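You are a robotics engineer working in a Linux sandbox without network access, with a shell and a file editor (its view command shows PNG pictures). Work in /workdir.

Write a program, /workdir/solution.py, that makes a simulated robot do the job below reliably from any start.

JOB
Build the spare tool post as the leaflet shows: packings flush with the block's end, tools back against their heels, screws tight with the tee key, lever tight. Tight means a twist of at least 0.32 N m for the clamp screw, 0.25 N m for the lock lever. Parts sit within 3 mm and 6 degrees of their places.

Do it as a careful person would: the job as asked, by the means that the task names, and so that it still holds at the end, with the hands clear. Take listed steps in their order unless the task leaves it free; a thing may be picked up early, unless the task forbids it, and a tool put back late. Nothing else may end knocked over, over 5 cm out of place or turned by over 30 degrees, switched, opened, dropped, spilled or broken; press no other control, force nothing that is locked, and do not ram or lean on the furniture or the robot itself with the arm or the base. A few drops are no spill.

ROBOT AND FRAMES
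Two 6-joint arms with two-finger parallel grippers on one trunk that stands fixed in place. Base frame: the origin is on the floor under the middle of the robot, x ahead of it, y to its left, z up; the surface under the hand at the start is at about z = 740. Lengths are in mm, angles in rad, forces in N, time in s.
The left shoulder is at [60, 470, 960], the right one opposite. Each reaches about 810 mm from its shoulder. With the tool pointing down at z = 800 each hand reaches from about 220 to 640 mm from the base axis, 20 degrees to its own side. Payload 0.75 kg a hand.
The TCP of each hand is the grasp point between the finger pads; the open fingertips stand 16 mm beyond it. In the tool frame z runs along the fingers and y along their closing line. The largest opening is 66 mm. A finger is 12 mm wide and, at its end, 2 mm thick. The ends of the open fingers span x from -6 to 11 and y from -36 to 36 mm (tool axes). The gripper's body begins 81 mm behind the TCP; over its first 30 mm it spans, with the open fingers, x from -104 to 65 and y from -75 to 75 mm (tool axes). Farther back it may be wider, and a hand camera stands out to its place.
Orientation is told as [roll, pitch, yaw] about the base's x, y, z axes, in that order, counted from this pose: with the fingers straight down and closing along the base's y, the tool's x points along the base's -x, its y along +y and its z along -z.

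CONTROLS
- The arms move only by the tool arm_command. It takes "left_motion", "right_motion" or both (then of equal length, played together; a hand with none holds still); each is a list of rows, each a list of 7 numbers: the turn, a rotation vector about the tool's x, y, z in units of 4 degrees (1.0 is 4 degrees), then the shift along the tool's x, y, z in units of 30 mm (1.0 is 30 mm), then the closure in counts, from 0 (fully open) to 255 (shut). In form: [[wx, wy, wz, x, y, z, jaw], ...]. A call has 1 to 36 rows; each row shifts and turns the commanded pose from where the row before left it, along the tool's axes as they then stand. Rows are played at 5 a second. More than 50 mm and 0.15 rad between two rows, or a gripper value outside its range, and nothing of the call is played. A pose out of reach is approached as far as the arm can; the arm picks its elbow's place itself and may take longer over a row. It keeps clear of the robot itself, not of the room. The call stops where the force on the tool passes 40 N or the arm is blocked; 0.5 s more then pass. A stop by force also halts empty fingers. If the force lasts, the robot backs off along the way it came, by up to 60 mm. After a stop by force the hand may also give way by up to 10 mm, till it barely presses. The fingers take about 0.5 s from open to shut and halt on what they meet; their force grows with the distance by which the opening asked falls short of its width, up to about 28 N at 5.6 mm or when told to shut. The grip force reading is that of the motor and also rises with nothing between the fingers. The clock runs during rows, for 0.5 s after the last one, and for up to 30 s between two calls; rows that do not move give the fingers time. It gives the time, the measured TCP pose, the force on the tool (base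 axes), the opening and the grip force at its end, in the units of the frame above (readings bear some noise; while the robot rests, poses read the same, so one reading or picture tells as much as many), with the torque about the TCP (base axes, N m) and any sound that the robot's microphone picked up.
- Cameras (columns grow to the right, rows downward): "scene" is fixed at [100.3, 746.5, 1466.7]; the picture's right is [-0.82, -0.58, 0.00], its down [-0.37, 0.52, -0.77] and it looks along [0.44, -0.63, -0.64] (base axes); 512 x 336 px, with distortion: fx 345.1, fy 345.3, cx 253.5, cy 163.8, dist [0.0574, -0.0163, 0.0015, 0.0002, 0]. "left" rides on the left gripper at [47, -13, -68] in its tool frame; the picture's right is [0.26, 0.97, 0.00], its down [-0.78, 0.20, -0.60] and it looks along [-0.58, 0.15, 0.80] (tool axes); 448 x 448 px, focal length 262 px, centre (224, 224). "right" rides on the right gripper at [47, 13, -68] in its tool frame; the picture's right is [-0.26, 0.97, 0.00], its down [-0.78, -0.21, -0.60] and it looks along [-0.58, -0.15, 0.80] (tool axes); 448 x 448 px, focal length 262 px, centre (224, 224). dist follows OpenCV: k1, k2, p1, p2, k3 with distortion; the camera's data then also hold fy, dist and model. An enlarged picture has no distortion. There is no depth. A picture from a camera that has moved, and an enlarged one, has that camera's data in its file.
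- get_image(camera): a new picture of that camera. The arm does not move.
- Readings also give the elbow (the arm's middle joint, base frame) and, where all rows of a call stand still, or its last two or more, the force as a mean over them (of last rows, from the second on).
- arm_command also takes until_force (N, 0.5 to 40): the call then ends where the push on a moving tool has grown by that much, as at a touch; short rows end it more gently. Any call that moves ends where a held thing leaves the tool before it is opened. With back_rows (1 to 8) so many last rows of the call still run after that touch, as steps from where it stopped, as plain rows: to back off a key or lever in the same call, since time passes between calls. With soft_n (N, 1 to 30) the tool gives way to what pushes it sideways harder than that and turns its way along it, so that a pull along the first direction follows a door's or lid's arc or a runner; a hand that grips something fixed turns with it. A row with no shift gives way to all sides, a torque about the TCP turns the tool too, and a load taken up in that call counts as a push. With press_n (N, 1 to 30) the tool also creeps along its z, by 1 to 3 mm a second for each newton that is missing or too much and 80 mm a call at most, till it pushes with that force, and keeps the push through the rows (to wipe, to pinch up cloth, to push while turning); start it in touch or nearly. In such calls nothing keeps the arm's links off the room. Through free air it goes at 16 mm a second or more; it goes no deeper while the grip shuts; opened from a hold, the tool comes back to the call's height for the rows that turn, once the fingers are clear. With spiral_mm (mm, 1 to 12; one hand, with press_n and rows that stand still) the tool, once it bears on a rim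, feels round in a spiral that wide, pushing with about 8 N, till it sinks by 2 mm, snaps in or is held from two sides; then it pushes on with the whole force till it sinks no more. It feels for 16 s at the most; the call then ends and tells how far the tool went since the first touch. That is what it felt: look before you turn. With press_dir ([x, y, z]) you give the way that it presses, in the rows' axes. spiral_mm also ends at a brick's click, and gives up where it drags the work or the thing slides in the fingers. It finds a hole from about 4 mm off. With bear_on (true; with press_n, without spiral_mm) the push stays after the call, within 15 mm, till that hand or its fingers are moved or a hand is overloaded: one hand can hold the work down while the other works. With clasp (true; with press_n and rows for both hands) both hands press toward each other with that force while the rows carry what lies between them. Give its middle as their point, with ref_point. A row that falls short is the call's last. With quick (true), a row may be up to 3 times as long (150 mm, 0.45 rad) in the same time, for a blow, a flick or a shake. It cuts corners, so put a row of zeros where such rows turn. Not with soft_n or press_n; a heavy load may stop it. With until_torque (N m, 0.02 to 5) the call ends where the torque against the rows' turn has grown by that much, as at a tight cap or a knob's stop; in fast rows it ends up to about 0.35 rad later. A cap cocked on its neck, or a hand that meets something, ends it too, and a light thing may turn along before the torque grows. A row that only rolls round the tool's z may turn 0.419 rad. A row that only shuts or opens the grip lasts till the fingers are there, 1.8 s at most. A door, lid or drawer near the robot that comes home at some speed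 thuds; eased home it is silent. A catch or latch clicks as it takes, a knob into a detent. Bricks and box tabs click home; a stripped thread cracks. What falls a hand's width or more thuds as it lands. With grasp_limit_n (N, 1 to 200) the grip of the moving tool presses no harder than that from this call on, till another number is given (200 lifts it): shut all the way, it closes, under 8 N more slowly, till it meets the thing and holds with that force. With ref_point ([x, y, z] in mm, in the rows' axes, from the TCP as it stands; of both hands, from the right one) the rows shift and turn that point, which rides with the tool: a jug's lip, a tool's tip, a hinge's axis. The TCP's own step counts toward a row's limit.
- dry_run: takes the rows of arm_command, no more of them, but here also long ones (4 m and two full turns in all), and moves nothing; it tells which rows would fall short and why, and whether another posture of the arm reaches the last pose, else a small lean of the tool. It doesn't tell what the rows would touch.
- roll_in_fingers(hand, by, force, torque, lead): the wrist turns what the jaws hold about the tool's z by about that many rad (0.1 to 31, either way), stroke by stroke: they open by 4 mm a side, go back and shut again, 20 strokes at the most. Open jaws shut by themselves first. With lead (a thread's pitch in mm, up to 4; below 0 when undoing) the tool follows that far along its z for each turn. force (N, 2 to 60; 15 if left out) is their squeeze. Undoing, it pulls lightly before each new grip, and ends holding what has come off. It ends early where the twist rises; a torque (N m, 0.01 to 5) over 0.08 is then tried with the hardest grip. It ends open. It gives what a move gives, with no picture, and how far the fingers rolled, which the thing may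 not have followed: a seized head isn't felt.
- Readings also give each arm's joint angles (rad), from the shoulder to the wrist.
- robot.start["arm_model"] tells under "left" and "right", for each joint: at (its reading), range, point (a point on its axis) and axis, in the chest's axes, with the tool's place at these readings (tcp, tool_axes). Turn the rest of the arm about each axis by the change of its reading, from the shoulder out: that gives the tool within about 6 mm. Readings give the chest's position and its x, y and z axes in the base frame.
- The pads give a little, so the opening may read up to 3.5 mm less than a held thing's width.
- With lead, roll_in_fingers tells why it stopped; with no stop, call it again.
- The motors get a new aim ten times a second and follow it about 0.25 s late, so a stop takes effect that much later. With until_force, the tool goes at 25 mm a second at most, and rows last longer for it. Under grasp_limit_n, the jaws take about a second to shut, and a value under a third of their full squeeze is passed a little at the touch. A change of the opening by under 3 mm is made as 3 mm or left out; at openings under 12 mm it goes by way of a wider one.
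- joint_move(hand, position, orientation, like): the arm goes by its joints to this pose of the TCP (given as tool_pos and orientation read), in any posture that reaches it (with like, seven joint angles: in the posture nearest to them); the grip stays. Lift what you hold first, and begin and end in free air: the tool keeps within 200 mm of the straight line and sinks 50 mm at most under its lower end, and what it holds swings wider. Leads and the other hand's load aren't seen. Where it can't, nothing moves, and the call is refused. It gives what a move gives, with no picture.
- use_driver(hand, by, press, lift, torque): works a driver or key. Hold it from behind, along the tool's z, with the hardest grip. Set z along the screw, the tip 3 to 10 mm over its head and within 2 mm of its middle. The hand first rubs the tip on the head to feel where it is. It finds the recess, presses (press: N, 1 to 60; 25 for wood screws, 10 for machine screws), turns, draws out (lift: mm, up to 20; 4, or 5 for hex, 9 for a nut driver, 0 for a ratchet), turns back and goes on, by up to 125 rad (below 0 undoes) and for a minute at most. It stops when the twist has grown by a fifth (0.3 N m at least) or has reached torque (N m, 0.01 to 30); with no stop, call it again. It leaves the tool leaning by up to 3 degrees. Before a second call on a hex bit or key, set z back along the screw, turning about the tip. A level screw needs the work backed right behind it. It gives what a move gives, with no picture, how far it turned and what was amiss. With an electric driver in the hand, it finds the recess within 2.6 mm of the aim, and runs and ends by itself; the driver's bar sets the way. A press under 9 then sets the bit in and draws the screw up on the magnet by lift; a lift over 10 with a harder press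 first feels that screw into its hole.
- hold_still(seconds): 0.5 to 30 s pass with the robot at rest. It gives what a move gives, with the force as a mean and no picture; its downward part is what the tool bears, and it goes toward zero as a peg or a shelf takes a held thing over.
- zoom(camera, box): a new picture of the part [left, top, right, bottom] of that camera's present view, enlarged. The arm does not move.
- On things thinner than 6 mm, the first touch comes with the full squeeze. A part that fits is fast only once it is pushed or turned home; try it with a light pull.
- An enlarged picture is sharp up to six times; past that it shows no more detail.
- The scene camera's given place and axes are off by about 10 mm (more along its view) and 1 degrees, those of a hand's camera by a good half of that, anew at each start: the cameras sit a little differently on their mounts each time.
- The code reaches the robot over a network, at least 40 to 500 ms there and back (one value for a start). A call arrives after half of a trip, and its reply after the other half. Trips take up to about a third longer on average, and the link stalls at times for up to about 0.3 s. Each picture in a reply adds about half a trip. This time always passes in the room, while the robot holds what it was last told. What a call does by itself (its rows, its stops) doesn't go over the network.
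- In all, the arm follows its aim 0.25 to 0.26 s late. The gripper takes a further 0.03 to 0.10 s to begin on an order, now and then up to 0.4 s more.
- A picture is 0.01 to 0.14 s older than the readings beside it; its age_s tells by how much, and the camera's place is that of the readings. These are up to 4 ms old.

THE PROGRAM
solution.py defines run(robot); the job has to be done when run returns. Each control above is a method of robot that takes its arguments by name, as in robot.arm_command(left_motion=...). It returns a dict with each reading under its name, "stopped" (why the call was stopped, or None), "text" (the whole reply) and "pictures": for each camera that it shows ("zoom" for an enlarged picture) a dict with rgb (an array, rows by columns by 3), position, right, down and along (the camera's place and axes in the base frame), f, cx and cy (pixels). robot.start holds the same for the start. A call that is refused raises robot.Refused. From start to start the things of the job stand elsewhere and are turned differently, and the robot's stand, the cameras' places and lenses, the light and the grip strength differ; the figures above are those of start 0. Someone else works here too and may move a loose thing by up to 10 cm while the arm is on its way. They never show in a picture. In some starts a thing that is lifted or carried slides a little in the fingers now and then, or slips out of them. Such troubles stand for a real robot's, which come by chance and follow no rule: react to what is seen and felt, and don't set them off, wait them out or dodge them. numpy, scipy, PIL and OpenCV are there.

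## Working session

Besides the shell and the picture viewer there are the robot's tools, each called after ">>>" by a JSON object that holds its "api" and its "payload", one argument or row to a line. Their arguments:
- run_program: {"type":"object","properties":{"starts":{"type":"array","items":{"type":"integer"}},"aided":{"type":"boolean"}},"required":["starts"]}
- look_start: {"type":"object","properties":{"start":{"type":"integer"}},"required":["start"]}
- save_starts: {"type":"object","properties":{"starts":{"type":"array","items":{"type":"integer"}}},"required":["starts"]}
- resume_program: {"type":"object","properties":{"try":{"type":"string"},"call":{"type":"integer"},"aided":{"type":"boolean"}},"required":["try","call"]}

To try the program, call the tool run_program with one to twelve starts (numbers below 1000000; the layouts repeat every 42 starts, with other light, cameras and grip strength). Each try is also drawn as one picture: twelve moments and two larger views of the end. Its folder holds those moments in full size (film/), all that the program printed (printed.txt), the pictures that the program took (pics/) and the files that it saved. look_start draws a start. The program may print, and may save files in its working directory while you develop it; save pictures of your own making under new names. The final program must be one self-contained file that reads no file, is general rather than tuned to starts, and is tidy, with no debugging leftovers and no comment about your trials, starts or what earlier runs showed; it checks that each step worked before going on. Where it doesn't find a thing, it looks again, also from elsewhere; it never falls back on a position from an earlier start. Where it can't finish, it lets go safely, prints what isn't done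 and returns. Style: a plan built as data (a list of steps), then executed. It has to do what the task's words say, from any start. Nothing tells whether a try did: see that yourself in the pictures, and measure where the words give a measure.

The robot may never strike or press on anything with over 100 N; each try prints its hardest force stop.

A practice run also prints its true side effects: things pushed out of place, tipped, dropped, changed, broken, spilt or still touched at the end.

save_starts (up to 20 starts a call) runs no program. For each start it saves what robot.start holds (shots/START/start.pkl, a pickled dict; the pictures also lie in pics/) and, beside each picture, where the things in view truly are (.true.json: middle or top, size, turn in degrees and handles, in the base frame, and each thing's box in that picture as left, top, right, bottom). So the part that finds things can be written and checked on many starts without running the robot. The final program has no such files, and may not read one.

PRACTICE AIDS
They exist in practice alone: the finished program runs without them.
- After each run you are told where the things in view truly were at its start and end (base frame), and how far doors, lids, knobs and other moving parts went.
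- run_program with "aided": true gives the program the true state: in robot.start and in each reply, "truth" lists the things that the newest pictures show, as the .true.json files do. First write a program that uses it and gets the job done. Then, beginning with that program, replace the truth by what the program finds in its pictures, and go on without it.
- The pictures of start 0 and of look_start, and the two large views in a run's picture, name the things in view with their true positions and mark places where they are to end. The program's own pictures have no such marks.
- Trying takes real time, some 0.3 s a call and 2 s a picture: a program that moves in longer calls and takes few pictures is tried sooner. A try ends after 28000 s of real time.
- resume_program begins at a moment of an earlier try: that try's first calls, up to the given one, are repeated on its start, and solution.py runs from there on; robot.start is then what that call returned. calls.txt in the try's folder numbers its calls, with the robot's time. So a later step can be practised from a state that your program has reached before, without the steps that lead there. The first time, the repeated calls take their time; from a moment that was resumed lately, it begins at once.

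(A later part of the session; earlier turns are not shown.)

```bash
cd /workdir && cat src/2_vision.py src/4_find.py
```

```text
# ---------------------------------------------------------------- models and how they are fitted to pictures

class Shape:
    """A union of convex solids, with the edges that a camera sees on them."""

    def __init__(self):
        self.solids, self.lines, self.rims, self.rods, self.sampled = [], [], [], [], {}

    def hull(self, corners, paint='steel'):
        self.solids.append((ConvexHull(corners), paint))
        return self

    def line(self, *corners):
        self.lines += [np.array(pair, float) for pair in zip(corners, corners[1:])]
        return self

    def rim(self, centre, radius, normal=Z):
        self.rims.append((along(normal, centre), radius))
        return self

    def box(self, low, high, paint='steel', edges='xyz'):
        corners = np.array(list(itertools.product(*zip(low, high))), float)
        for a, b in itertools.combinations(corners, 2):
            if (a != b).sum() == 1 and 'xyz'[(a != b).argmax()] in edges:
                self.line(a, b)
        return self.hull(corners, paint)

    def rod(self, start, end, radius, paint='steel', rims=(0, 1)):
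        T, height = along(np.subtract(end, start), start), length(np.subtract(end, start))
        self.rods.append((T, height, radius))
        self.rims += [(T @ at(z=k * height), radius) for k in rims]
        return self.hull(np.concatenate([apply(T @ at(z=z), radius * circle(16)) for z in (0, height)]), paint)

    def planes(self):
        faces = [np.unique(hull.equations.round(6), axis=0) for hull, _ in self.solids]
        return np.concatenate(faces), np.cumsum([0] + [len(f) for f in faces[:-1]])

    def corners(self):
        return np.concatenate([hull.points[hull.vertices] for hull, _ in self.solids])

    def middle(self):
        return (self.corners.min(0) + self.corners.max(0)) / 2

    def radius(self):
        return length(self.corners - self.middle).max()

    def skin(self):
        """Points all over the surface, and the paint of each."""
        points, paints, step = [], [], np.clip(self.radius / 14, 1.5, 5 if self.radius < 200 else 10)
        for hull, paint in self.solids:
            found = []
            for triangle in hull.points[hull.simplices]:
                n = int(2 * length(triangle - triangle[[1, 2, 0]]).max() / step) + 1
                i, j = np.triu_indices(n + 1)
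                found.append(np.stack([i, j - i, n - j], 1) @ triangle / n)
            found = np.concatenate(found)
            points.append(found[np.unique(np.floor(found / step + 0.01), axis=0, return_index=True)[1]])
            paints += [paint] * len(points[-1])
        return np.concatenate(points), np.array(paints)

    def distance(self, points):
        """How far each point is outside the shape (less than the true distance near corners)."""
        planes, firsts = self.planes
        return np.maximum.reduceat(points @ planes[:, :3].T + planes[:, 3], firsts, 1).min(1)

    def hides(self, eye, points, inset=0.25):
        planes, firsts = self.planes
        near = points @ planes[:, :3].T + planes[:, 3] + inset
        fall = near - (planes[:, :3] @ eye + planes[:, 3] + inset)
        cut = near / np.where(abs(fall) < 1e-9, 1e-9, fall)
        enter = np.maximum.reduceat(np.where(fall > -1e-9, cut, 0), firsts, 1)
        leave = np.minimum.reduceat(np.where(fall > -1e-9, 1, cut), firsts, 1)
        return (np.maximum(enter, 0) < np.minimum(leave, 1)).any(1)

    def edges(self, eye, step):
        """Points on the edges that the shape itself leaves in sight, and the edges' directions."""
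        step = 1.4 ** round(np.log(step) / np.log(1.4))
        if step not in self.sampled:
            pieces = [sample_line(a, b, step) for a, b in self.lines]
            for T, radius in self.rims:
                ring = circle(max(8, int(2 * np.pi * radius / step)))
                pieces.append((apply(T, radius * ring), np.cross(Z, ring) @ T[:3, :3].T))
            self.sampled[step] = [tuple(np.concatenate(part) for part in zip(*pieces))]
        pieces = list(self.sampled[step])
        for T, height, radius in self.rods:
            e = apply(inv(T), eye)
            for side in (-1, 1):
                foot = T @ rz(heading(e) + side * np.arccos(min(1, radius / length(e[:2]))))
                pieces.append(sample_line(*apply(foot, [[radius, 0, 0], [radius, 0, height]]), step))
        points, directions = (np.concatenate(part) for part in zip(*pieces))
        seen = ~self.hides(eye, points) if self.solids else np.ones(len(points), bool)
        return points[seen], directions[seen]


def circle(n):
    a = np.arange(n) * 2 * np.pi / n
    return np.stack([np.cos(a), np.sin(a), 0 * a], 1)


def sample_line(a, b, step):
    n = max(1, int(length(b - a) / step))
    return a + np.outer((np.arange(n) + 0.5) / n, b - a), np.tile(unit(b - a), (n, 1))


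MARGIN = 60
TINTS = {'table': [(0.3, 0.1), (0.45, 0.16)], 'steel': [(0.06, 0.04), (0.14, 0.16)],
         'brass': [(0.23, 0.6), (0.08, 0.4)], 'wood': [(0.28, 0.4)], 'bronze': [(0.52, 0.42), (0.65, 0.6)],
         'green': [(-0.45, 0.4)], 'red': [(0.8, 0.12)]}
PAINTS = [*TINTS, 'dark']


def edge_strength(across, lengthwise):
    g = np.maximum(across - 1.5 * lengthwise, 0) ** 2
    return g / (g + 0.025 ** 2)


class View:
    """A picture with the pose of its camera, and the (shape, pose) pairs that may block its sight."""

    def __init__(self, picture, camera, blockers=()):
        self.rgb, self.f, self.camera, self.blockers = picture['rgb'], picture['f'], camera, list(blockers)
        self.centre = np.array([picture['cx'], picture['cy']]) - 0.5
        smooth = cv2.GaussianBlur(self.rgb.astype(np.float32), (0, 0), 1.0)
        level = cv2.GaussianBlur(smooth.mean(2), (0, 0), 5)[..., None] + 14
        self.gx, self.gy = (cv2.Sobel(smooth, cv2.CV_32F, *d, scale=1 / 8) / level for d in ((1, 0), (0, 1)))

    def pixels(self, points):
        P = apply(inv(self.camera), points)
        return self.centre + self.f * P[..., :2] / np.maximum(P[..., 2:], 1)

    def ground(self, pixels, height):
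        """Where the rays through these pixels meet a level plane."""
        flat = (np.asarray(pixels, float) - self.centre) / self.f
        rays = flat @ self.camera[:3, :2].T + self.camera[:3, 2]
        return self.camera[:3, 3] + rays * (height - self.camera[2, 3]) / np.minimum(rays[..., 2:], -0.05)

    def sees(self, points):
        u, eye = self.pixels(points), self.camera[:3, 3]
        seen = ((u > 2) & (u < len(self.rgb) - 3)).all(1) & ((points - eye) @ self.camera[:3, 2] > 15)
        for shape, T in self.blockers:
            rays, middle = points[seen] - eye, apply(T, shape.middle) - eye
            if (length(np.cross(unit(rays), middle)) < shape.radius).any():
                seen[seen] = ~shape.hides(apply(inv(T), eye), apply(inv(T), points[seen]))
        return seen

    def outline(self, shape, T, spacing=7):
        """The points of a shape's edges in sight, their pixels and the edges' normals there."""
        eye = apply(inv(T), self.camera[:3, 3])
        points, directions = shape.edges(eye, max(0.5, spacing * length(eye) / self.f))
        points = apply(T, points)
        seen = self.sees(points)
        points, directions = points[seen], directions[seen] @ T[:3, :3].T
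        u = self.pixels(points)
        return points, u, unit(self.pixels(points + 0.01 * directions) - u)[:, ::-1] * [1, -1]

    def crossings(self, u, normals, reach):
        """The picture's edges met along each normal: how far away they are and how clear."""
        steps, tangents = np.arange(-reach, reach + 1), normals[:, ::-1] * [1, -1]
        gx = gy = 0
        for aside in (-1.5, 0, 1.5):
            where = ((u + aside * tangents)[:, None] + steps[:, None] * normals[:, None]).astype(np.float32)
            gx, gy = (s + cv2.remap(g, where, None, cv2.INTER_LINEAR) / 3 for s, g in ((gx, self.gx), (gy, self.gy)))
        across, lengthwise = (length(gx * d[:, None, :1] + gy * d[:, None, 1:]) for d in (normals, tangents))
        a, b, c = across[:, :-2], across[:, 1:-1], across[:, 2:]
        offsets = steps[1:-1] + np.clip((a - c) / np.minimum(2 * (a - 2 * b + c), -1e-9), -0.5, 0.5)
        return offsets, np.where((b >= a) & (b > c), edge_strength(b, lengthwise[:, 1:-1]), 0)

    def edge_maps(self):
        """For eight directions, how near each pixel is to an edge with that normal."""
        maps = []
        for c, s, _ in circle(16)[:8]:
            g = edge_strength(length(self.gx * c + self.gy * s), length(self.gy * c - self.gx * s))
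            maps.append(cv2.GaussianBlur(cv2.dilate(g.astype(np.float32), np.ones((3, 3))), (0, 0), 1.5))
        return np.pad(maps, ((0, 0), (MARGIN, MARGIN), (MARGIN, MARGIN)))

    def paints(self):
        """How much each pixel looks like each paint, by the logarithms of red / green and green / blue."""
        logs = np.log(cv2.GaussianBlur(self.rgb.astype(np.float32), (0, 0), 1.0) + 18)
        u, v, level = logs[..., 0] - logs[..., 1], logs[..., 1] - logs[..., 2], logs[..., 0]
        misfit = np.array([np.min([(u - a) ** 2 + (v - b) ** 2 for a, b in tints], 0) for tints in TINTS.values()])
        like = np.exp((misfit.min(0) - misfit) / 0.01)
        like /= like.sum(0)
        glare = like[1] * (self.rgb[..., 1] > 225) / 2
        like[1:3] += [-glare, glare]
        usual = np.average(level, weights=like[0] + 1e-6)
        return np.dstack([*like, like[1] * np.clip(0.5 + 3 * (usual - level), 0, 1)])

    def silhouette(self, *placed):
        """For each pixel, the number of the paint that the (shape, pose) pairs put there, else 0."""
        mask = np.zeros(self.rgb.shape[:2], np.uint8)
        for shape, T in placed:
            for hull, paint in shape.solids:
                corners = apply(T, hull.points)
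                if ((corners - self.camera[:3, 3]) @ self.camera[:3, 2]).max() > 15:
                    outline = cv2.convexHull(np.int32(8 * self.pixels(corners)))
                    cv2.fillConvexPoly(mask, outline, PAINTS.index(paint), shift=3)
        return mask

    def clear(self):
        """The pixels that no blocker covers."""
        return cv2.erode(np.uint8(self.silhouette(*self.blockers) == 0), np.ones((5, 5)), borderValue=0)

    def scale(self, point):
        """Pixels to the mm at a point."""
        return self.f / length(point - self.camera[:3, 3])

    def overlap(self, shape, T):
        """How well a shape covers its paints, and leaves none of them uncovered close by."""
        mask = self.silhouette((shape, T))
        near = cv2.dilate(mask, np.ones((int(16 * self.scale(apply(T, shape.middle))) | 1,) * 2))
        where = (near > 0) & (self.clear > 0)
        paints, inside = self.paints[where], mask[where] > 0
        like = 0.6 * (1 - paints[:, 0]) + 0.4 * paints[np.arange(len(paints)), np.where(inside, mask[where], near[where])]
        return like[inside].sum() / (inside.sum() + like[~inside].sum() + 1)

    def best_shift(self, shape, T, reach):
        """The shift in pixels that lays a shape's edges best on the picture's, and how well."""
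        points, u, normals = self.outline(shape, T, 8)
        total, reach = 0, int(min(reach, MARGIN))
        for (a, b), k in zip(u.round().astype(int) + MARGIN, np.round(heading(normals.T) * 8 / np.pi).astype(int) % 8):
            total = total + self.edge_maps[k, b - reach:b + reach + 1:2, a - reach:a + reach + 1:2]
        if len(u) == 0:
            return np.zeros(2), 0.0
        return np.array(np.unravel_index(total.argmax(), total.shape))[::-1] * 2 - reach, total.max() / (len(u) + 5)

    def slid(self, shape, T, reach, level=False):
        """A pose moved across the picture, or on its level, to where its edges fit best."""
        middle = apply(T, shape.middle if shape.solids else np.zeros(3))
        shift, _ = self.best_shift(shape, T, reach)
        if level:
            return at(*self.ground(self.pixels(middle) + shift, middle[2]) - middle) @ T
        return at(*self.camera[:3, :2] @ shift * apply(inv(self.camera), middle)[2] / self.f) @ T


@dataclass
class Fit:
    pose: np.ndarray
    information: np.ndarray
    score: float
    points: int


def refine(shape, start, prior, views, widths=(8, 5, 3, 2, 1.3, 1), pivot=None):
    """Fits a shape's edges to the views.  The prior tells how well start is known, about the pivot."""
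    to_pivot = np.eye(4) if pivot is None else at(*apply(inv(start), pivot))
    first = T = start @ to_pivot
    for width in widths:
        rows, offsets, strengths = [], [], []
        for view in views:
            points, u, normals = view.outline(shape, T @ inv(to_pivot))
            if len(points) < 3:
                continue
            P = apply(inv(view.camera), points)
            pull = view.f / P[:, 2:] * np.c_[normals, -(normals * P[:, :2]).sum(1) / P[:, 2]] @ view.camera[:3, :3].T
            rows.append(np.c_[np.cross(points - T[:3, 3], pull), pull])
            for store, found in zip((offsets, strengths), view.crossings(u, normals, int(3 * width + 2))):
                store.append(found)
        if sum(map(len, rows)) < 8:
            return Fit(start, np.zeros((6, 6)), 0.0, 0)
        J, offsets, strengths = (np.concatenate(part) for part in (rows, offsets, strengths))
        step, so_far = np.zeros(6), gap(T, first)
        for _ in range(4):
            votes = strengths * np.exp(-0.5 * ((offsets - (J @ step)[:, None]) / width) ** 2)
            total = votes.sum(1)
            weights = total / (total + 0.25) / (2 * width) ** 2
            information = J.T @ (J * weights[:, None])
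            wanted = (votes * offsets).sum(1) / (total + 1e-9)
            step = np.linalg.solve(information + prior, J.T @ (weights * wanted) - prior @ so_far)
        T = nudge(T, step)
    score = (strengths * np.exp(-0.5 * ((offsets - (J @ step)[:, None]) / 1.5) ** 2)).max(1).mean()
    return Fit(T @ inv(to_pivot), information, score, len(J))



# ---------------------------------------------------------------- finding loose things

LAYERS = np.array([3, 9, 15, 22, 30, 42, 100])
CELL = 2.0


class Chart:
    """The paints that some views show on level grids over a part of the table."""

    def __init__(self, views, low, high):
        self.views, self.low, self.struck = views, np.asarray(low, float), []
        axes = [np.arange(a, b, CELL) for a, b in zip(low, high)]
        self.places = np.stack(np.meshgrid(*axes, [TABLE], indexing='ij'), -1)[:, :, 0]
        sums = np.zeros((len(LAYERS), *self.places.shape[:2], len(PAINTS)), np.float32)
        for view in views:
            K = np.array([[view.f, 0, view.centre[0]], [0, view.f, view.centre[1]], [0, 0, 1]])
            rays = np.dstack([*np.indices(view.clear.shape)[::-1], view.clear * 0 + 1]) @ np.linalg.inv(K).T
            steep = np.maximum(-unit(rays) @ view.camera[2, :3], 0)
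            weighted = np.float32(view.paints * (view.clear * steep ** 4)[..., None])
            for layer, height in zip(sums, LAYERS):
                grid = np.array([[0, CELL, low[0]], [CELL, 0, low[1]], [0, 0, TABLE + height], [0, 0, 1]])
                layer += cv2.warpPerspective(weighted, K @ inv(view.camera)[:3] @ grid, layer.shape[1::-1],
                                             flags=cv2.WARP_INVERSE_MAP | cv2.INTER_NEAREST)
        total = sums[..., :len(TINTS)].sum(3, keepdims=True)
        self.paints = sums / (total + 1e-6)
        self.looks = ((total > 0) - self.paints[..., :1] + self.paints) / 2
        bare = cv2.erode(np.uint8(self.paints[0, ..., 0] > 0.8), np.ones((7, 7)))
        patches = [c for c in cv2.findContours(bare, cv2.RETR_EXTERNAL, cv2.CHAIN_APPROX_SIMPLE)[0] if cv2.contourArea(c) > 150]
        self.table = cv2.fillConvexPoly(bare * 0, cv2.convexHull(np.concatenate(patches)), 1) if patches else bare + 1
        self.open = {paint: self.table.copy() for paint in PAINTS}

    def strike(self, shape, T):
        """Takes a thing that is accounted for out of the search."""
        self.struck.append((shape, T))
        for hull, paint in shape.solids:
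            outline = cv2.convexHull(np.int32((apply(T, hull.points)[:, 1::-1] - self.low[::-1]) / CELL + 0.5))
            for struck in {paint} if paint == 'wood' else {paint, 'steel', 'dark'}:
                cv2.polylines(cv2.fillConvexPoly(self.open[struck], outline, 0), [outline], True, 0, 4)

    def cells(self, points):
        index = np.round((points[..., :2] - self.low) / CELL).astype(int)
        return tuple(np.clip(index[..., k], 0, self.places.shape[k] - 1) for k in (0, 1))

    def guesses(self, kind, lie, count):
        """The poses at which a kind of thing, lying so, matches the paints best; each with its score."""
        points, layers, paints, weights = stencil(kind, lie)
        size, paint = int(SHAPES[kind].radius / CELL) | 1, np.bincount(paints).argmax()
        likely = cv2.blur(self.paints[np.bincount(layers).argmax(), ..., paint], (size, size)) > 0.12
        stride = 1 + size // 12
        seeds = self.places[::stride, ::stride][(likely & (self.open[PAINTS[paint]] > 0))[::stride, ::stride]]
        turns = 1 if is_round(kind) and lean(LIES[kind][lie]) < 0.1 else max(30, size // 4 * 2)
        yaws = np.arange(turns) * 2 * np.pi / turns
        scores = np.array([self.looks[(layers, *self.cells(seeds[:, None] + apply(rz(yaw), points)), paints)] @ weights
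                           for yaw in yaws])
        found = []
        while len(found) < count and scores.max(initial=0) > 0.15:
            turn, seed = np.unravel_index(scores.argmax(), scores.shape)
            found.append((scores[turn, seed] - 0.06 * (lie > 0), at(*seeds[seed]) @ rz(yaws[turn]) @ LIES[kind][lie]))
            scores[np.ix_(abs(wrap(yaws - yaws[turn])) < 20 * DEG, length(seeds - seeds[seed]) < 0.7 * size * CELL)] = 0
        return found

    def candidates(self, kind):
        """Poses of a kind of thing with their scores for paint, edges and outline, the best first."""
        shape, found = SHAPES[kind], []
        guesses = [g for lie in range(len(LIES[kind])) for g in self.guesses(kind, lie, 12 if kind == 'ring' else 5)]
        for score, T in sorted(guesses, key=lambda g: -g[0])[:14]:
            middle = apply(T, shape.middle)
            views = sorted(self.views, key=lambda v: -v.sees(apply(T, shape.corners)).mean() * v.scale(middle))[:2]
            T, looks = fit_lying(kind, T, views)
            if not any(same_place(shape, T, U) for other, U in self.struck if other is shape):
                found.append(((score + looks) / 3, T))
        return sorted(found, key=lambda f: -f[0])

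    def pick_out(self, kind):
        """The pose of the clearest thing of a kind that is not yet accounted for, or None."""
        for score, T in self.candidates(kind)[:1]:
            if score > 0.42:
                self.strike(SHAPES[kind], T)
                return T


def same_place(shape, A, B):
    a, b = (apply(T, shape.skin[0])[:, :2] for T in (A, B))
    return (KDTree(a).query(b)[0] < 4).mean() > 0.45


def is_round(kind):
    return kind in ('sleeve', 'collar', 'washer', 'screw')


@functools.lru_cache(None)
def stencil(kind, lie):
    """Points on top of a lying thing, which count for it, and points just round it, which count against it."""
    points, paints = SHAPES[kind].skin
    points = apply(LIES[kind][lie], points)
    layers = abs(points[:, 2:] - LAYERS).argmin(1)
    order = [k for k in np.argsort(-points[:, 2]) if abs(points[k, 2] - LAYERS[layers[k]]) < 7]
    top = np.array(order)[np.unique(np.round(points[order, :2] / 4), axis=0, return_index=True)[1]]
    tree, rng = KDTree(points[top, :2]), np.random.default_rng(0)
    around = points[rng.choice(top, 4000), :2] + rng.uniform(-1, 1, (4000, 2)) * max(8, SHAPES[kind].radius / 8)
    distance, nearest = tree.query(around)
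    inside, outside = rng.permutation(top)[:60], np.flatnonzero(distance > 4)[:60]
    like = np.concatenate([inside, top[nearest[outside]]])
    return (np.c_[np.concatenate([points[inside, :2], around[outside]]), 0 * like], layers[like],
            np.array([PAINTS.index(p) for p in paints[like]]),
            np.concatenate([np.full(len(inside), 1 / len(inside)), np.full(len(outside), -1 / len(outside))]))


def fit_lying(kind, T, views):
    """Fits a thing that lies about at T, and scores the fit.  Only a packing may lean on something."""
    shape = SHAPES[kind]
    scale = views[0].scale(apply(T, shape.middle))
    T = views[0].slid(shape, T, max(4, max(5, shape.radius / 10) * scale), level=True)
    prior = belief((8, 8, 8), (4, 4, 5)) if kind == 'packing' else belief((1, 1, 8), (4, 4, 1.5))
    T = refine(shape, T, prior, views, (6, 5, 4, 3, 2), apply(T, shape.middle)).pose
    fits = [(refine(shape, T, belief(0.7, 1.2), [view], (3, 2, 1.3), apply(T, shape.middle)), view) for view in views]
    scores = [fit.score + view.overlap(shape, fit.pose) for fit, view in fits if fit.points]
    return T, np.mean(scores) if scores else 0.0
```

```bash
cd /workdir && cat src/5_arm.py src/6_cell.py
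```

```text
# ---------------------------------------------------------------- the arms

SIDES = {'left': -1, 'right': 1}
RANGES = np.array([[-3.0, 3.0], [-1.7, 1.15], [0.64, 2.9], [-2.9, 2.9], [0.2, 2.1], [-2.95, 2.95]])
READING_OFFSETS = np.array([0, -1.4, 0.9, 0, -0.2, 0]) / 1000
DROOP = np.array([0, 54, 16, 40, 40, 0]) / 1e6
FRICTION = np.array([2, 10.5, 6.5, 3, 4, 2.5]) / 1000


def shoulder(side):
    return np.array([60, -470 * SIDES[side], 960.0])


def links(side, q):
    s = SIDES[side]
    steps = [at(*shoulder(side)) @ rz(s * q[0]), ry(q[1]), at(60, 0, 300) @ ry(q[2]),
             at(z=300) @ rz(s * q[3]), ry(q[4]), rz(s * q[5]) @ at(z=200)]
    return np.array(list(itertools.accumulate(steps, np.matmul)))


def forward(side, q):
    return links(side, q)[-1]


def jacobian(side, q, point=(0, 0, 0)):
    """How the tool turns, and a point of the tool frame moves, with each joint."""
    L = links(side, q)
    axes = np.where(np.array([1, 0, 0, 1, 0, 1])[:, None], SIDES[side] * L[:, :3, 2], L[:, :3, 1])
    return np.concatenate([axes.T, np.cross(axes, apply(L[-1], point) - L[:, :3, 3]).T])


def inverse(side, T):
    """The joint angles of one tool pose or many; a pose that is too far gives a straight elbow."""
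    s, wrist = SIDES[side], (T[..., :3, 3] - 200 * T[..., :3, 2] - shoulder(side)).T
    upper, crook = np.hypot(60, 300), np.arctan2(60, 300)
    bend = np.arccos(np.clip(((wrist ** 2).sum(0) - upper ** 2 - 300 ** 2) / (600 * upper), -1, 1))
    lift = np.arctan2(np.hypot(*wrist[:2]), wrist[2]) - np.arctan2(300 * np.sin(bend), upper + 300 * np.cos(bend))
    forearm = Rotation.from_euler('ZY', np.transpose([heading(wrist), lift + bend]))
    x, y, z = (forearm.inv().as_matrix() @ T[..., :3, :3]).T
    return np.transpose([s * heading(wrist), lift - crook, bend + crook, s * heading(z),
                         np.arccos(np.clip(z[2], -1, 1)), s * np.arctan2(y[2], -x[2])])


def leeway(q):
    """How far the joints are from the ends of their ranges."""
    return np.minimum(q - RANGES[:, 0], RANGES[:, 1] - q).min(-1)


def leverage(side, q):
    """The lever of the hand's weight about each joint."""
    return jacobian(side, q, (0, 0, -100))[5]


def camera_pose(picture):
    axes = np.stack([picture['right'], picture['down'], picture['along']], 1)
    return pose(Rotation.from_matrix(axes).as_matrix(), picture['position'])


class Arm:
    """One arm.  It leads each joint's command by that joint's droop and friction."""

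    def __init__(self, robot, side):
        self.robot, self.side = robot, side
        self.errors = np.zeros(14)
        self.lead, self.band = np.zeros(6), np.zeros(6)
        self.jaw, self.held, self.width, self.command = 0.0, None, 0.0, None
        self.read(robot.start)
        self.lens = inv(forward(side, self.q)) @ camera_pose(robot.start['pictures'][side])

    def read(self, reply):
        side, self.reply = self.side, reply
        told = pose(Rotation.from_euler('xyz', reply[side + '_orientation']).as_matrix() @ ry(np.pi)[:3, :3],
                    reply[side + '_tool_pos'])
        q = np.delete(reply[side + '_joint angles'], 2) + READING_OFFSETS
        J, trust = jacobian(side, q), belief(0.06, 0.12)
        self.q = q + np.linalg.solve(J.T @ trust @ J + np.eye(6) / 0.0007 ** 2, J.T @ trust @ gap(told, forward(side, q)))
        self.opening = reply[side + '_opening']

    def true_pose(self, q, errors=None):
        """Where the fingers truly are at these readings: joint offsets, sag, and the fingers' seat."""
        e = self.errors if errors is None else errors
        sag = np.array([0, e[6], e[7], 0, 0, 0]) * leverage(self.side, q) / 500
        return forward(self.side, q + e[:6] + sag) @ twist(e[8:])

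    @property
    def pose(self):
        return self.true_pose(self.q)

    def joints(self, T):
        """The readings at which the fingers truly are at T."""
        q = inverse(self.side, T @ inv(twist(self.errors[8:]))) - self.errors[:6]
        return q - np.array([0, *self.errors[6:8], 0, 0, 0]) * leverage(self.side, q) / 500

    def leeway(self, T):
        return leeway(inverse(self.side, T) - self.errors[:6])

    def azimuth(self, point):
        return heading(np.subtract(point[:2], shoulder(self.side)[:2]))

    def balls(self, q):
        """Balls that cover the forearm and the hand: their centres and radii."""
        L = links(self.side, q)
        forearm = np.c_[np.linspace(L[2, :3, 3], L[3, :3, 3], 6), np.full(6, 50)]
        return np.concatenate([forearm, np.c_[apply(L[-1], HAND_BALLS[:, :3]), HAND_BALLS[:, 3]]])

    def aim(self, q, directions):
        """The command that holds the joints at q while they turn in these directions."""
        droop = DROOP * leverage(self.side, q)
        return q + droop + self.lead + directions * (FRICTION + 0.42 * abs(droop) + self.band)

    def play(self, poses, **options):
        """Sends the commanded poses as rows; tells whether they were all played."""
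        rows, last = [], self.command
        for T in poses:
            for piece in between(last, T, 48, 0.145):
                d = gap(inv(last) @ piece, np.eye(4))
                rows.append([*d[:3] / (4 * DEG), *d[3:] / 30, self.jaw])
                last = piece
        self.command = last
        for k in range(0, len(rows), 36):
            self.read(self.robot.arm_command(**{self.side + '_motion': rows[k:k + 36]}, **options))
            if self.reply['stopped']:
                self.command = forward(self.side, self.aim(self.q, 0))
                return False
        return True

    def follow(self, path, free=True):
        """Runs through joint readings and rests in the middle of the friction's band, where nothing creeps."""
        path = np.array([self.q, *path])
        directions = np.clip(np.diff(path, axis=0) / 0.0004, -1, 1)
        aims = [self.aim(path[0], directions[0])] + [self.aim(q, d) for q, d in zip(path[1:], directions)]
        if not self.play([forward(self.side, q) for q in aims + aims[-1:] * 2 + [self.aim(path[-1], 0)]]):
            raise Trouble(f'the {self.side} arm was stopped: {self.reply["stopped"]}')
        if free:
            short = np.clip(path[-1] - self.q, -0.012, 0.012)
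            self.lead += 0.25 * short * abs(directions[-1])
            self.band = np.clip(self.band + 0.06 * short * directions[-1], -0.003, 0.004)

    def glide(self, *poses, step=15.0, turn=0.1, free=True):
        """Straight lines through true poses."""
        way = [T for A, B in zip([self.pose, *poses], poses) for T in between(A, B, step, turn)]
        self.follow([self.joints(T) for T in way], free)

    def settle(self, T, point=TIP, sideways=0.6, height=1.0):
        """Small corrections, with as few of the large joints as will do, until a tool point is in place."""
        for _ in range(4):
            error = gap(T @ at(*point), self.pose @ at(*point))
            if length(error[3:5]) < sideways and abs(error[5]) < height and length(error[:3]) < 0.8 * DEG:
                break
            J, trust = jacobian(self.side, self.q, point), belief(0.4, (sideways / 2, sideways / 2, height / 2))
            choices = []
            for moving in itertools.product((0, 1), repeat=3):
                K = J * [*moving, 1, 1, 1]
                step = np.linalg.solve(K.T @ trust @ K + np.eye(6) / 0.02 ** 2, K.T @ trust @ error)
                left = error - K @ step
                choices.append((left @ trust @ left + 3 * sum(moving), step))
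            self.follow([self.q + min(choices, key=lambda c: c[0])[1]])

    def set_jaw(self, opening):
        """Takes effect with the next move."""
        self.jaw = float(np.clip(255 * (1 - opening / OPEN), 0, 255))

    def grip(self, opening, **options):
        self.set_jaw(opening)
        self.play([self.command] * 2, **options)

    def wake(self, T):
        """Sets the commanded pose anew, by a move of the joints through free air."""
        q = self.joints(T)
        self.command = forward(self.side, q)
        angles = Rotation.from_matrix((self.command @ ry(np.pi))[:3, :3]).as_euler('xyz')
        self.read(self.robot.joint_move(hand=self.side, position=self.command[:3, 3], orientation=angles,
                                        like=np.insert(q, 2, 0)))

    def looking(self, point, distance, azimuth, tilt, roll=0.0, pixel=(0, -0.3)):
        """The tool pose that shows a point in the part of the picture that the fingers leave free."""
        camera = tool_axes(azimuth, tilt, roll) @ self.lens
        return pose(camera, point - distance * unit(camera[:3, :3] @ [*pixel, 1])) @ inv(self.lens)

    def view(self, points=None, margin=1.25):
        """A new picture, enlarged round the points if there are any."""
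        box = None
        if points is not None:
            P = apply(inv(self.pose @ self.lens), points)
            u = np.clip(224 + 262.3 * P[:, :2] / np.maximum(P[:, 2:], 10), 0, 448)
            size = int(np.clip(margin * np.ptp(u, axis=0).max() + 8, 76, 448))
            corner = np.clip((u.min(0) + u.max(0) - size) / 2, 0, 448 - size).astype(int).tolist()
            box = corner + [c + size for c in corner] if size < 400 else None
        if box:
            picture = self.robot.zoom(camera=self.side, box=box)['pictures']['zoom']
        else:
            picture = self.robot.get_image(camera=self.side)['pictures'][self.side]
        view = View(picture, self.pose @ self.lens, [(finger_shape(round(self.opening)), self.pose)])
        view.arm, view.q = self, self.q.copy()
        return view


# ---------------------------------------------------------------- the work cell

SURVEY_SPOTS = [(-160, 420), (0, 430), (150, 380), (130, 170), (-10, 220), (-160, 220), (-150, 30)]


@dataclass(eq=False)
class Thing:
    kind: str
    pose: np.ndarray
    mounted: bool = False
    in_hand: np.ndarray = field(default_factory=lambda: np.eye(4))

    @property
    def shape(self):
        return SHAPES[self.kind]

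    @property
    def middle(self):
        return apply(self.pose, self.shape.middle)


class Cell:
    """The two arms, and what is known of the things round them."""

    def __init__(self, robot):
        self.robot = robot
        self.arms = [Arm(robot, side) for side in SIDES]
        self.slide, self.table, self.things, self.sightings = None, None, [], []

    def other(self, arm):
        return self.arms[arm is self.arms[0]]

    def standing(self, *but):
        """All the things that are in no hand."""
        return [t for t in self.things if t not in but and all(t is not arm.held for arm in self.arms)]

    def obstacles(self, *but):
        return np.concatenate([apply(t.pose, t.shape.skin[0]) for t in self.standing(*but)] + [np.zeros((1, 3))])

    def view(self, arm, points=None, margin=1.25):
        view, other = arm.view(points, margin), self.other(arm)
        view.hands = view.blockers + [(gripper_shape(round(other.opening)), other.pose)]
        return self.aimed(view, None)

    def aimed(self, view, thing):
        """The view, with whatever is mounted or held as blockers of the sight on this thing."""
        view.blockers = view.hands + [(t.shape, t.pose) for t in self.standing(thing) if t.mounted]
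        view.blockers += [(a.held.shape, a.pose @ a.held.in_hand) for a in self.arms if a.held not in (None, thing)]
        return view

    # ---- moving about

    def home(self, arm):
        return pose(tool_axes(0.15 * SIDES[arm.side]), shoulder(arm.side) + [300, 50 * SIDES[arm.side], 60])

    def apart(self, arm, q):
        """The gap between the hands and forearms, with this arm at the joint angles q."""
        mine, theirs = arm.balls(q), self.other(arm).balls(self.other(arm).q)
        return (length(mine[:, None, :3] - theirs[:, :3]) - mine[:, 3:] - theirs[:, 3]).min()

    def free_way(self, arm, goal):
        """Joint readings from here to the goal, over whatever stands in between; None if there are none."""
        points, opening = self.obstacles(), max(arm.opening, OPEN * (1 - arm.jaw / 255))

        def gap_at(q):
            T = arm.true_pose(q)
            load = room(arm.held.shape, T @ arm.held.in_hand, points) if arm.held else np.inf
            return min(load, room(gripper_shape(round(opening)), T, points))

        needs = [min(22, gap_at(q) - 2) for q in (arm.q, goal)]
        for rise in (0, 40, 80, 130, 190, 260):
            floor = min(forward(arm.side, q)[2, 3] for q in (arm.q, goal))
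            tops = [q - np.eye(6)[1] * max(0, floor + rise - forward(arm.side, q)[2, 3]) / abs(leverage(arm.side, q)[1])
                    for q in (arm.q, goal)]
            way = joint_line(arm.side, arm.q, *tops, goal)
            if all(gap_at(q) > min(22, needs[0] + 2 * k, needs[1] + 2 * (len(way) - 1 - k)) for k, q in enumerate(way)):
                return way

    def travel(self, arm, T):
        """Goes to a pose through free air; the other arm makes room if it has to."""
        way, other = self.free_way(arm, arm.joints(T)), self.other(arm)
        if way is None:
            raise Trouble(f'the {arm.side} arm has no free way')
        if min(self.apart(arm, q) for q in way) < 20 and length(gap(other.pose, self.home(other))[3:]) > 30:
            self.travel(other, self.home(other))
        arm.follow(way)

    # ---- calibration

    def find_fingers(self, arm):
        """Measures where the camera sits from the fingers in its pictures."""
        arm.wake(pose(tool_axes(0.2 * SIDES[arm.side], 0.9), shoulder(arm.side) + [370, 110 * SIDES[arm.side], 140]))
        for _ in range(3):
            view = arm.view()
            view.camera, view.blockers, outline = arm.lens, [], finger_outline(arm.opening)
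            starts = [view.slid(outline, at(*arm.lens[:3, 2] * depth), 40) for depth in range(-12, 13, 4)]
            fit = max((refine(outline, T, belief(0.5, 5), [view], pivot=arm.lens[:3, 3]) for T in starts),
                      key=lambda f: f.score)
            if fit.score > 0.45:
                arm.lens = inv(fit.pose) @ arm.lens
                return
            arm.glide(arm.pose @ ry(-0.25))
        raise Trouble(f'the {arm.side} camera does not show its fingers')

    def find_slide(self, arm):
        """Looks for the green plate of the slide and returns the picture's best fit."""
        for x, y in ((480, 0), (480, 130), (480, -130), (600, 0), (380, 0)):
            T = arm.looking(np.array([x, y, TABLE]), 370, arm.azimuth((x, y)) / 2, 0.15)
            if arm.leeway(T) < 0:
                continue
            self.travel(arm, T)
            view, shape, fits = arm.view(), SHAPES['slide'], []
            for dx, dy in itertools.product((-70, 70), (-80, 20, 120)):
                start = view.slid(shape, at(x + dx, y + dy, TABLE + SLIDE_HEIGHT), 60, level=True)
                start = view.slid(shape, start, 16, level=True)
                fits.append(refine(shape, start, belief(4, 20), [view]))
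            fit = max(fits, key=lambda f: f.score * min(f.points, 100))
            if fit.score > 0.55 and fit.points > 60:
                return view, fit
        raise Trouble('the slide is not found')

    def note_slide(self, view, fit):
        """Adds a sighting of the slide, and solves for its place and the errors of both arms."""
        spread = np.linalg.inv(fit.information + belief(20, 100)) + np.linalg.inv(belief(0.05, 0.25))
        weight = np.linalg.cholesky(np.linalg.inv(spread)).T
        self.sightings.append((view.arm, view.q, view.arm.lens @ inv(view.camera) @ fit.pose, weight))
        spreads = np.array([1.5 * DEG] * 6 + [0.3 * DEG] * 2 + [0.25 * DEG] * 3 + [1.0] * 3)

        def residuals(x):
            errors = dict(zip(self.arms, x[4:].reshape(2, -1) * spreads))
            slide = at(x[0], x[1], TABLE + SLIDE_HEIGHT + x[2]) @ rz(x[3] * DEG)
            seen = [w @ gap(arm.true_pose(q, errors[arm]) @ T, slide) for arm, q, T, w in self.sightings]
            return np.concatenate(seen + [[x[2] / 0.3, x[3] / 10], x[4:]])

        x = np.concatenate([fit.pose[:2, 3], [0, 0]] + [arm.errors / spreads for arm in self.arms])
        x = least_squares(residuals, x, loss='soft_l1', f_scale=2.0, max_nfev=12).x
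        for arm, errors in zip(self.arms, x[4:].reshape(2, -1) * spreads):
            arm.errors = errors
        if self.slide is None:
            self.slide = Thing('slide', np.eye(4), mounted=True)
            self.things.append(self.slide)
        self.slide.pose = at(x[0], x[1], TABLE + SLIDE_HEIGHT + x[2]) @ rz(x[3] * DEG)

    def calibrate(self, arm):
        self.note_slide(*self.find_slide(arm))
        shape, centre = self.slide.shape, apply(self.slide.pose, (0, -20, 15))
        for swing, tilt, roll, distance in ((0, 10, 0, 270), (-35, 15, 0, 260), (0, 0, -50, 270), (0, 0, 50, 270),
                                            (40, 15, 0, 260), (25, 35, 0, 230), (0, 45, 0, 300), (-25, 35, 0, 230),
                                            (0, 20, 0, 210)):
            poses = [arm.looking(centre, distance, arm.azimuth(centre) + swing * DEG, (tilt + more) * DEG, roll * DEG)
                     for more in (0, 10, 20)]
            poses = [T for T in poses if arm.leeway(T) > 0.05 and T[2, 3] > TABLE + 150]
            if poses:
                self.travel(arm, poses[0])
                view = self.aimed(self.view(arm, apply(self.slide.pose, shape.corners), 1.1), self.slide)
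                start = view.slid(shape, self.slide.pose, 40)
                fit = refine(shape, start, belief(2, 8), [view])
                if fit.score > 0.5:
                    self.note_slide(view, fit)
        if sum(sighting[0] is arm for sighting in self.sightings) < 4:
            raise Trouble(f'the {arm.side} arm could not be calibrated')
        self.travel(arm, self.home(arm))

    # ---- finding things

    def look_from_above(self, arm, spot, distance, swing=0.0, pixel=(0, -0.42)):
        """Brings the camera over a spot, as steeply as the arm and the things round it allow."""
        for farther, tilt in itertools.product((0, 50, 100), range(0, 70, 10)):
            T = arm.looking(spot, distance + farther, arm.azimuth(spot) + swing, tilt * DEG, pixel=pixel)
            if arm.leeway(T) > 0.05 and room(gripper_shape(66), T, self.obstacles()) > 20:
                self.travel(arm, T)
                return True
        return False

    def survey(self, shift=(0, 0), swing=0.0):
        """Pictures the whole table and finds all the loose things anew."""
        stud, views = self.slide.pose[:3, 3], []
        for arm in self.arms:
            arm.set_jaw(OPEN)
            for x, y in np.add(SURVEY_SPOTS, shift):
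                if self.look_from_above(arm, stud + [x, -y * SIDES[arm.side], -SLIDE_HEIGHT], 310, swing):
                    views.append(self.view(arm))
            self.travel(arm, self.home(arm))
        chart = Chart(views, stud[:2] + [-260, -620], stud[:2] + [450, 620])
        self.table = chart.places[cv2.erode(chart.table, np.ones((31, 31)), borderValue=0) > 0][::40]
        self.things = [t for t in self.things if t.mounted]
        for kind in LIES:
            for _ in range(COUNTS.get(kind, 1) - len(self.all(kind))):
                if (T := chart.pick_out(kind)) is not None:
                    self.things.append(Thing(kind, T))

    def all(self, kind):
        return [t for t in self.things if t.kind == kind]

    def inspect(self, thing):
        """Looks closely from two sides; tells whether the thing is still there, and corrects its pose."""
        centre, reach = thing.middle, thing.shape.radius + 14
        arm, views = min(self.arms, key=lambda a: length(centre - shoulder(a.side))), []
        arm.set_jaw(OPEN)
        for swing in (-0.6, 0.6, 0):
            if len(views) < 2 and self.look_from_above(arm, centre, 150 + 1.3 * reach, swing):
                views.append(self.view(arm, centre + reach * circle(8), 1.0))
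        chart = Chart(views, centre[:2] - reach - 10, centre[:2] + reach + 10)
        for t in self.all(thing.kind):
            if t is not thing:
                chart.strike(t.shape, t.pose)
        T = chart.pick_out(thing.kind) if views else None
        if T is not None and length(apply(T, thing.shape.middle) - centre) < 22:
            thing.pose = T
            return True
        return False

    def locate(self, kind):
        """A loose thing of this kind, freshly looked at."""
        for shift, swing in (((0, 0), 0.0), ((40, -50), 0.5), ((-20, 50), -0.5), (None, None)):
            loose = [t for t in self.all(kind) if not t.mounted]
            for thing in sorted(loose, key=lambda t: -t.middle[2] + length(t.middle - self.slide.middle) / 100):
                if self.inspect(thing):
                    return thing
                break
            if shift:
                self.survey(shift, swing)
        raise Trouble(f'no {kind} is found')


def room(shape, T, points, floor=True):
    """The gap that a shape at T leaves to the table and to the points."""
    corners = apply(T, shape.corners)
    near = ((points > corners.min(0) - 25) & (points < corners.max(0) + 25)).all(1)
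    return shape.distance(apply(inv(T), points[near])).min(initial=min(25, corners[:, 2].min() - TABLE) if floor else 25)


def joint_line(side, *corners):
    """Joint angles on straight lines between the corners, in steps that make a row."""
    way = []
    for a, b in zip(corners, corners[1:]):
        speed = jacobian(side, (a + b) / 2) @ (b - a)
        n = int(np.ceil(max(length(speed[3:]) / 28, length(speed[:3]) / 0.11, abs(b - a).max() / 0.13)))
        way += [a + (b - a) * k / n for k in range(1, n + 1)]
    return way or [corners[-1]]
```

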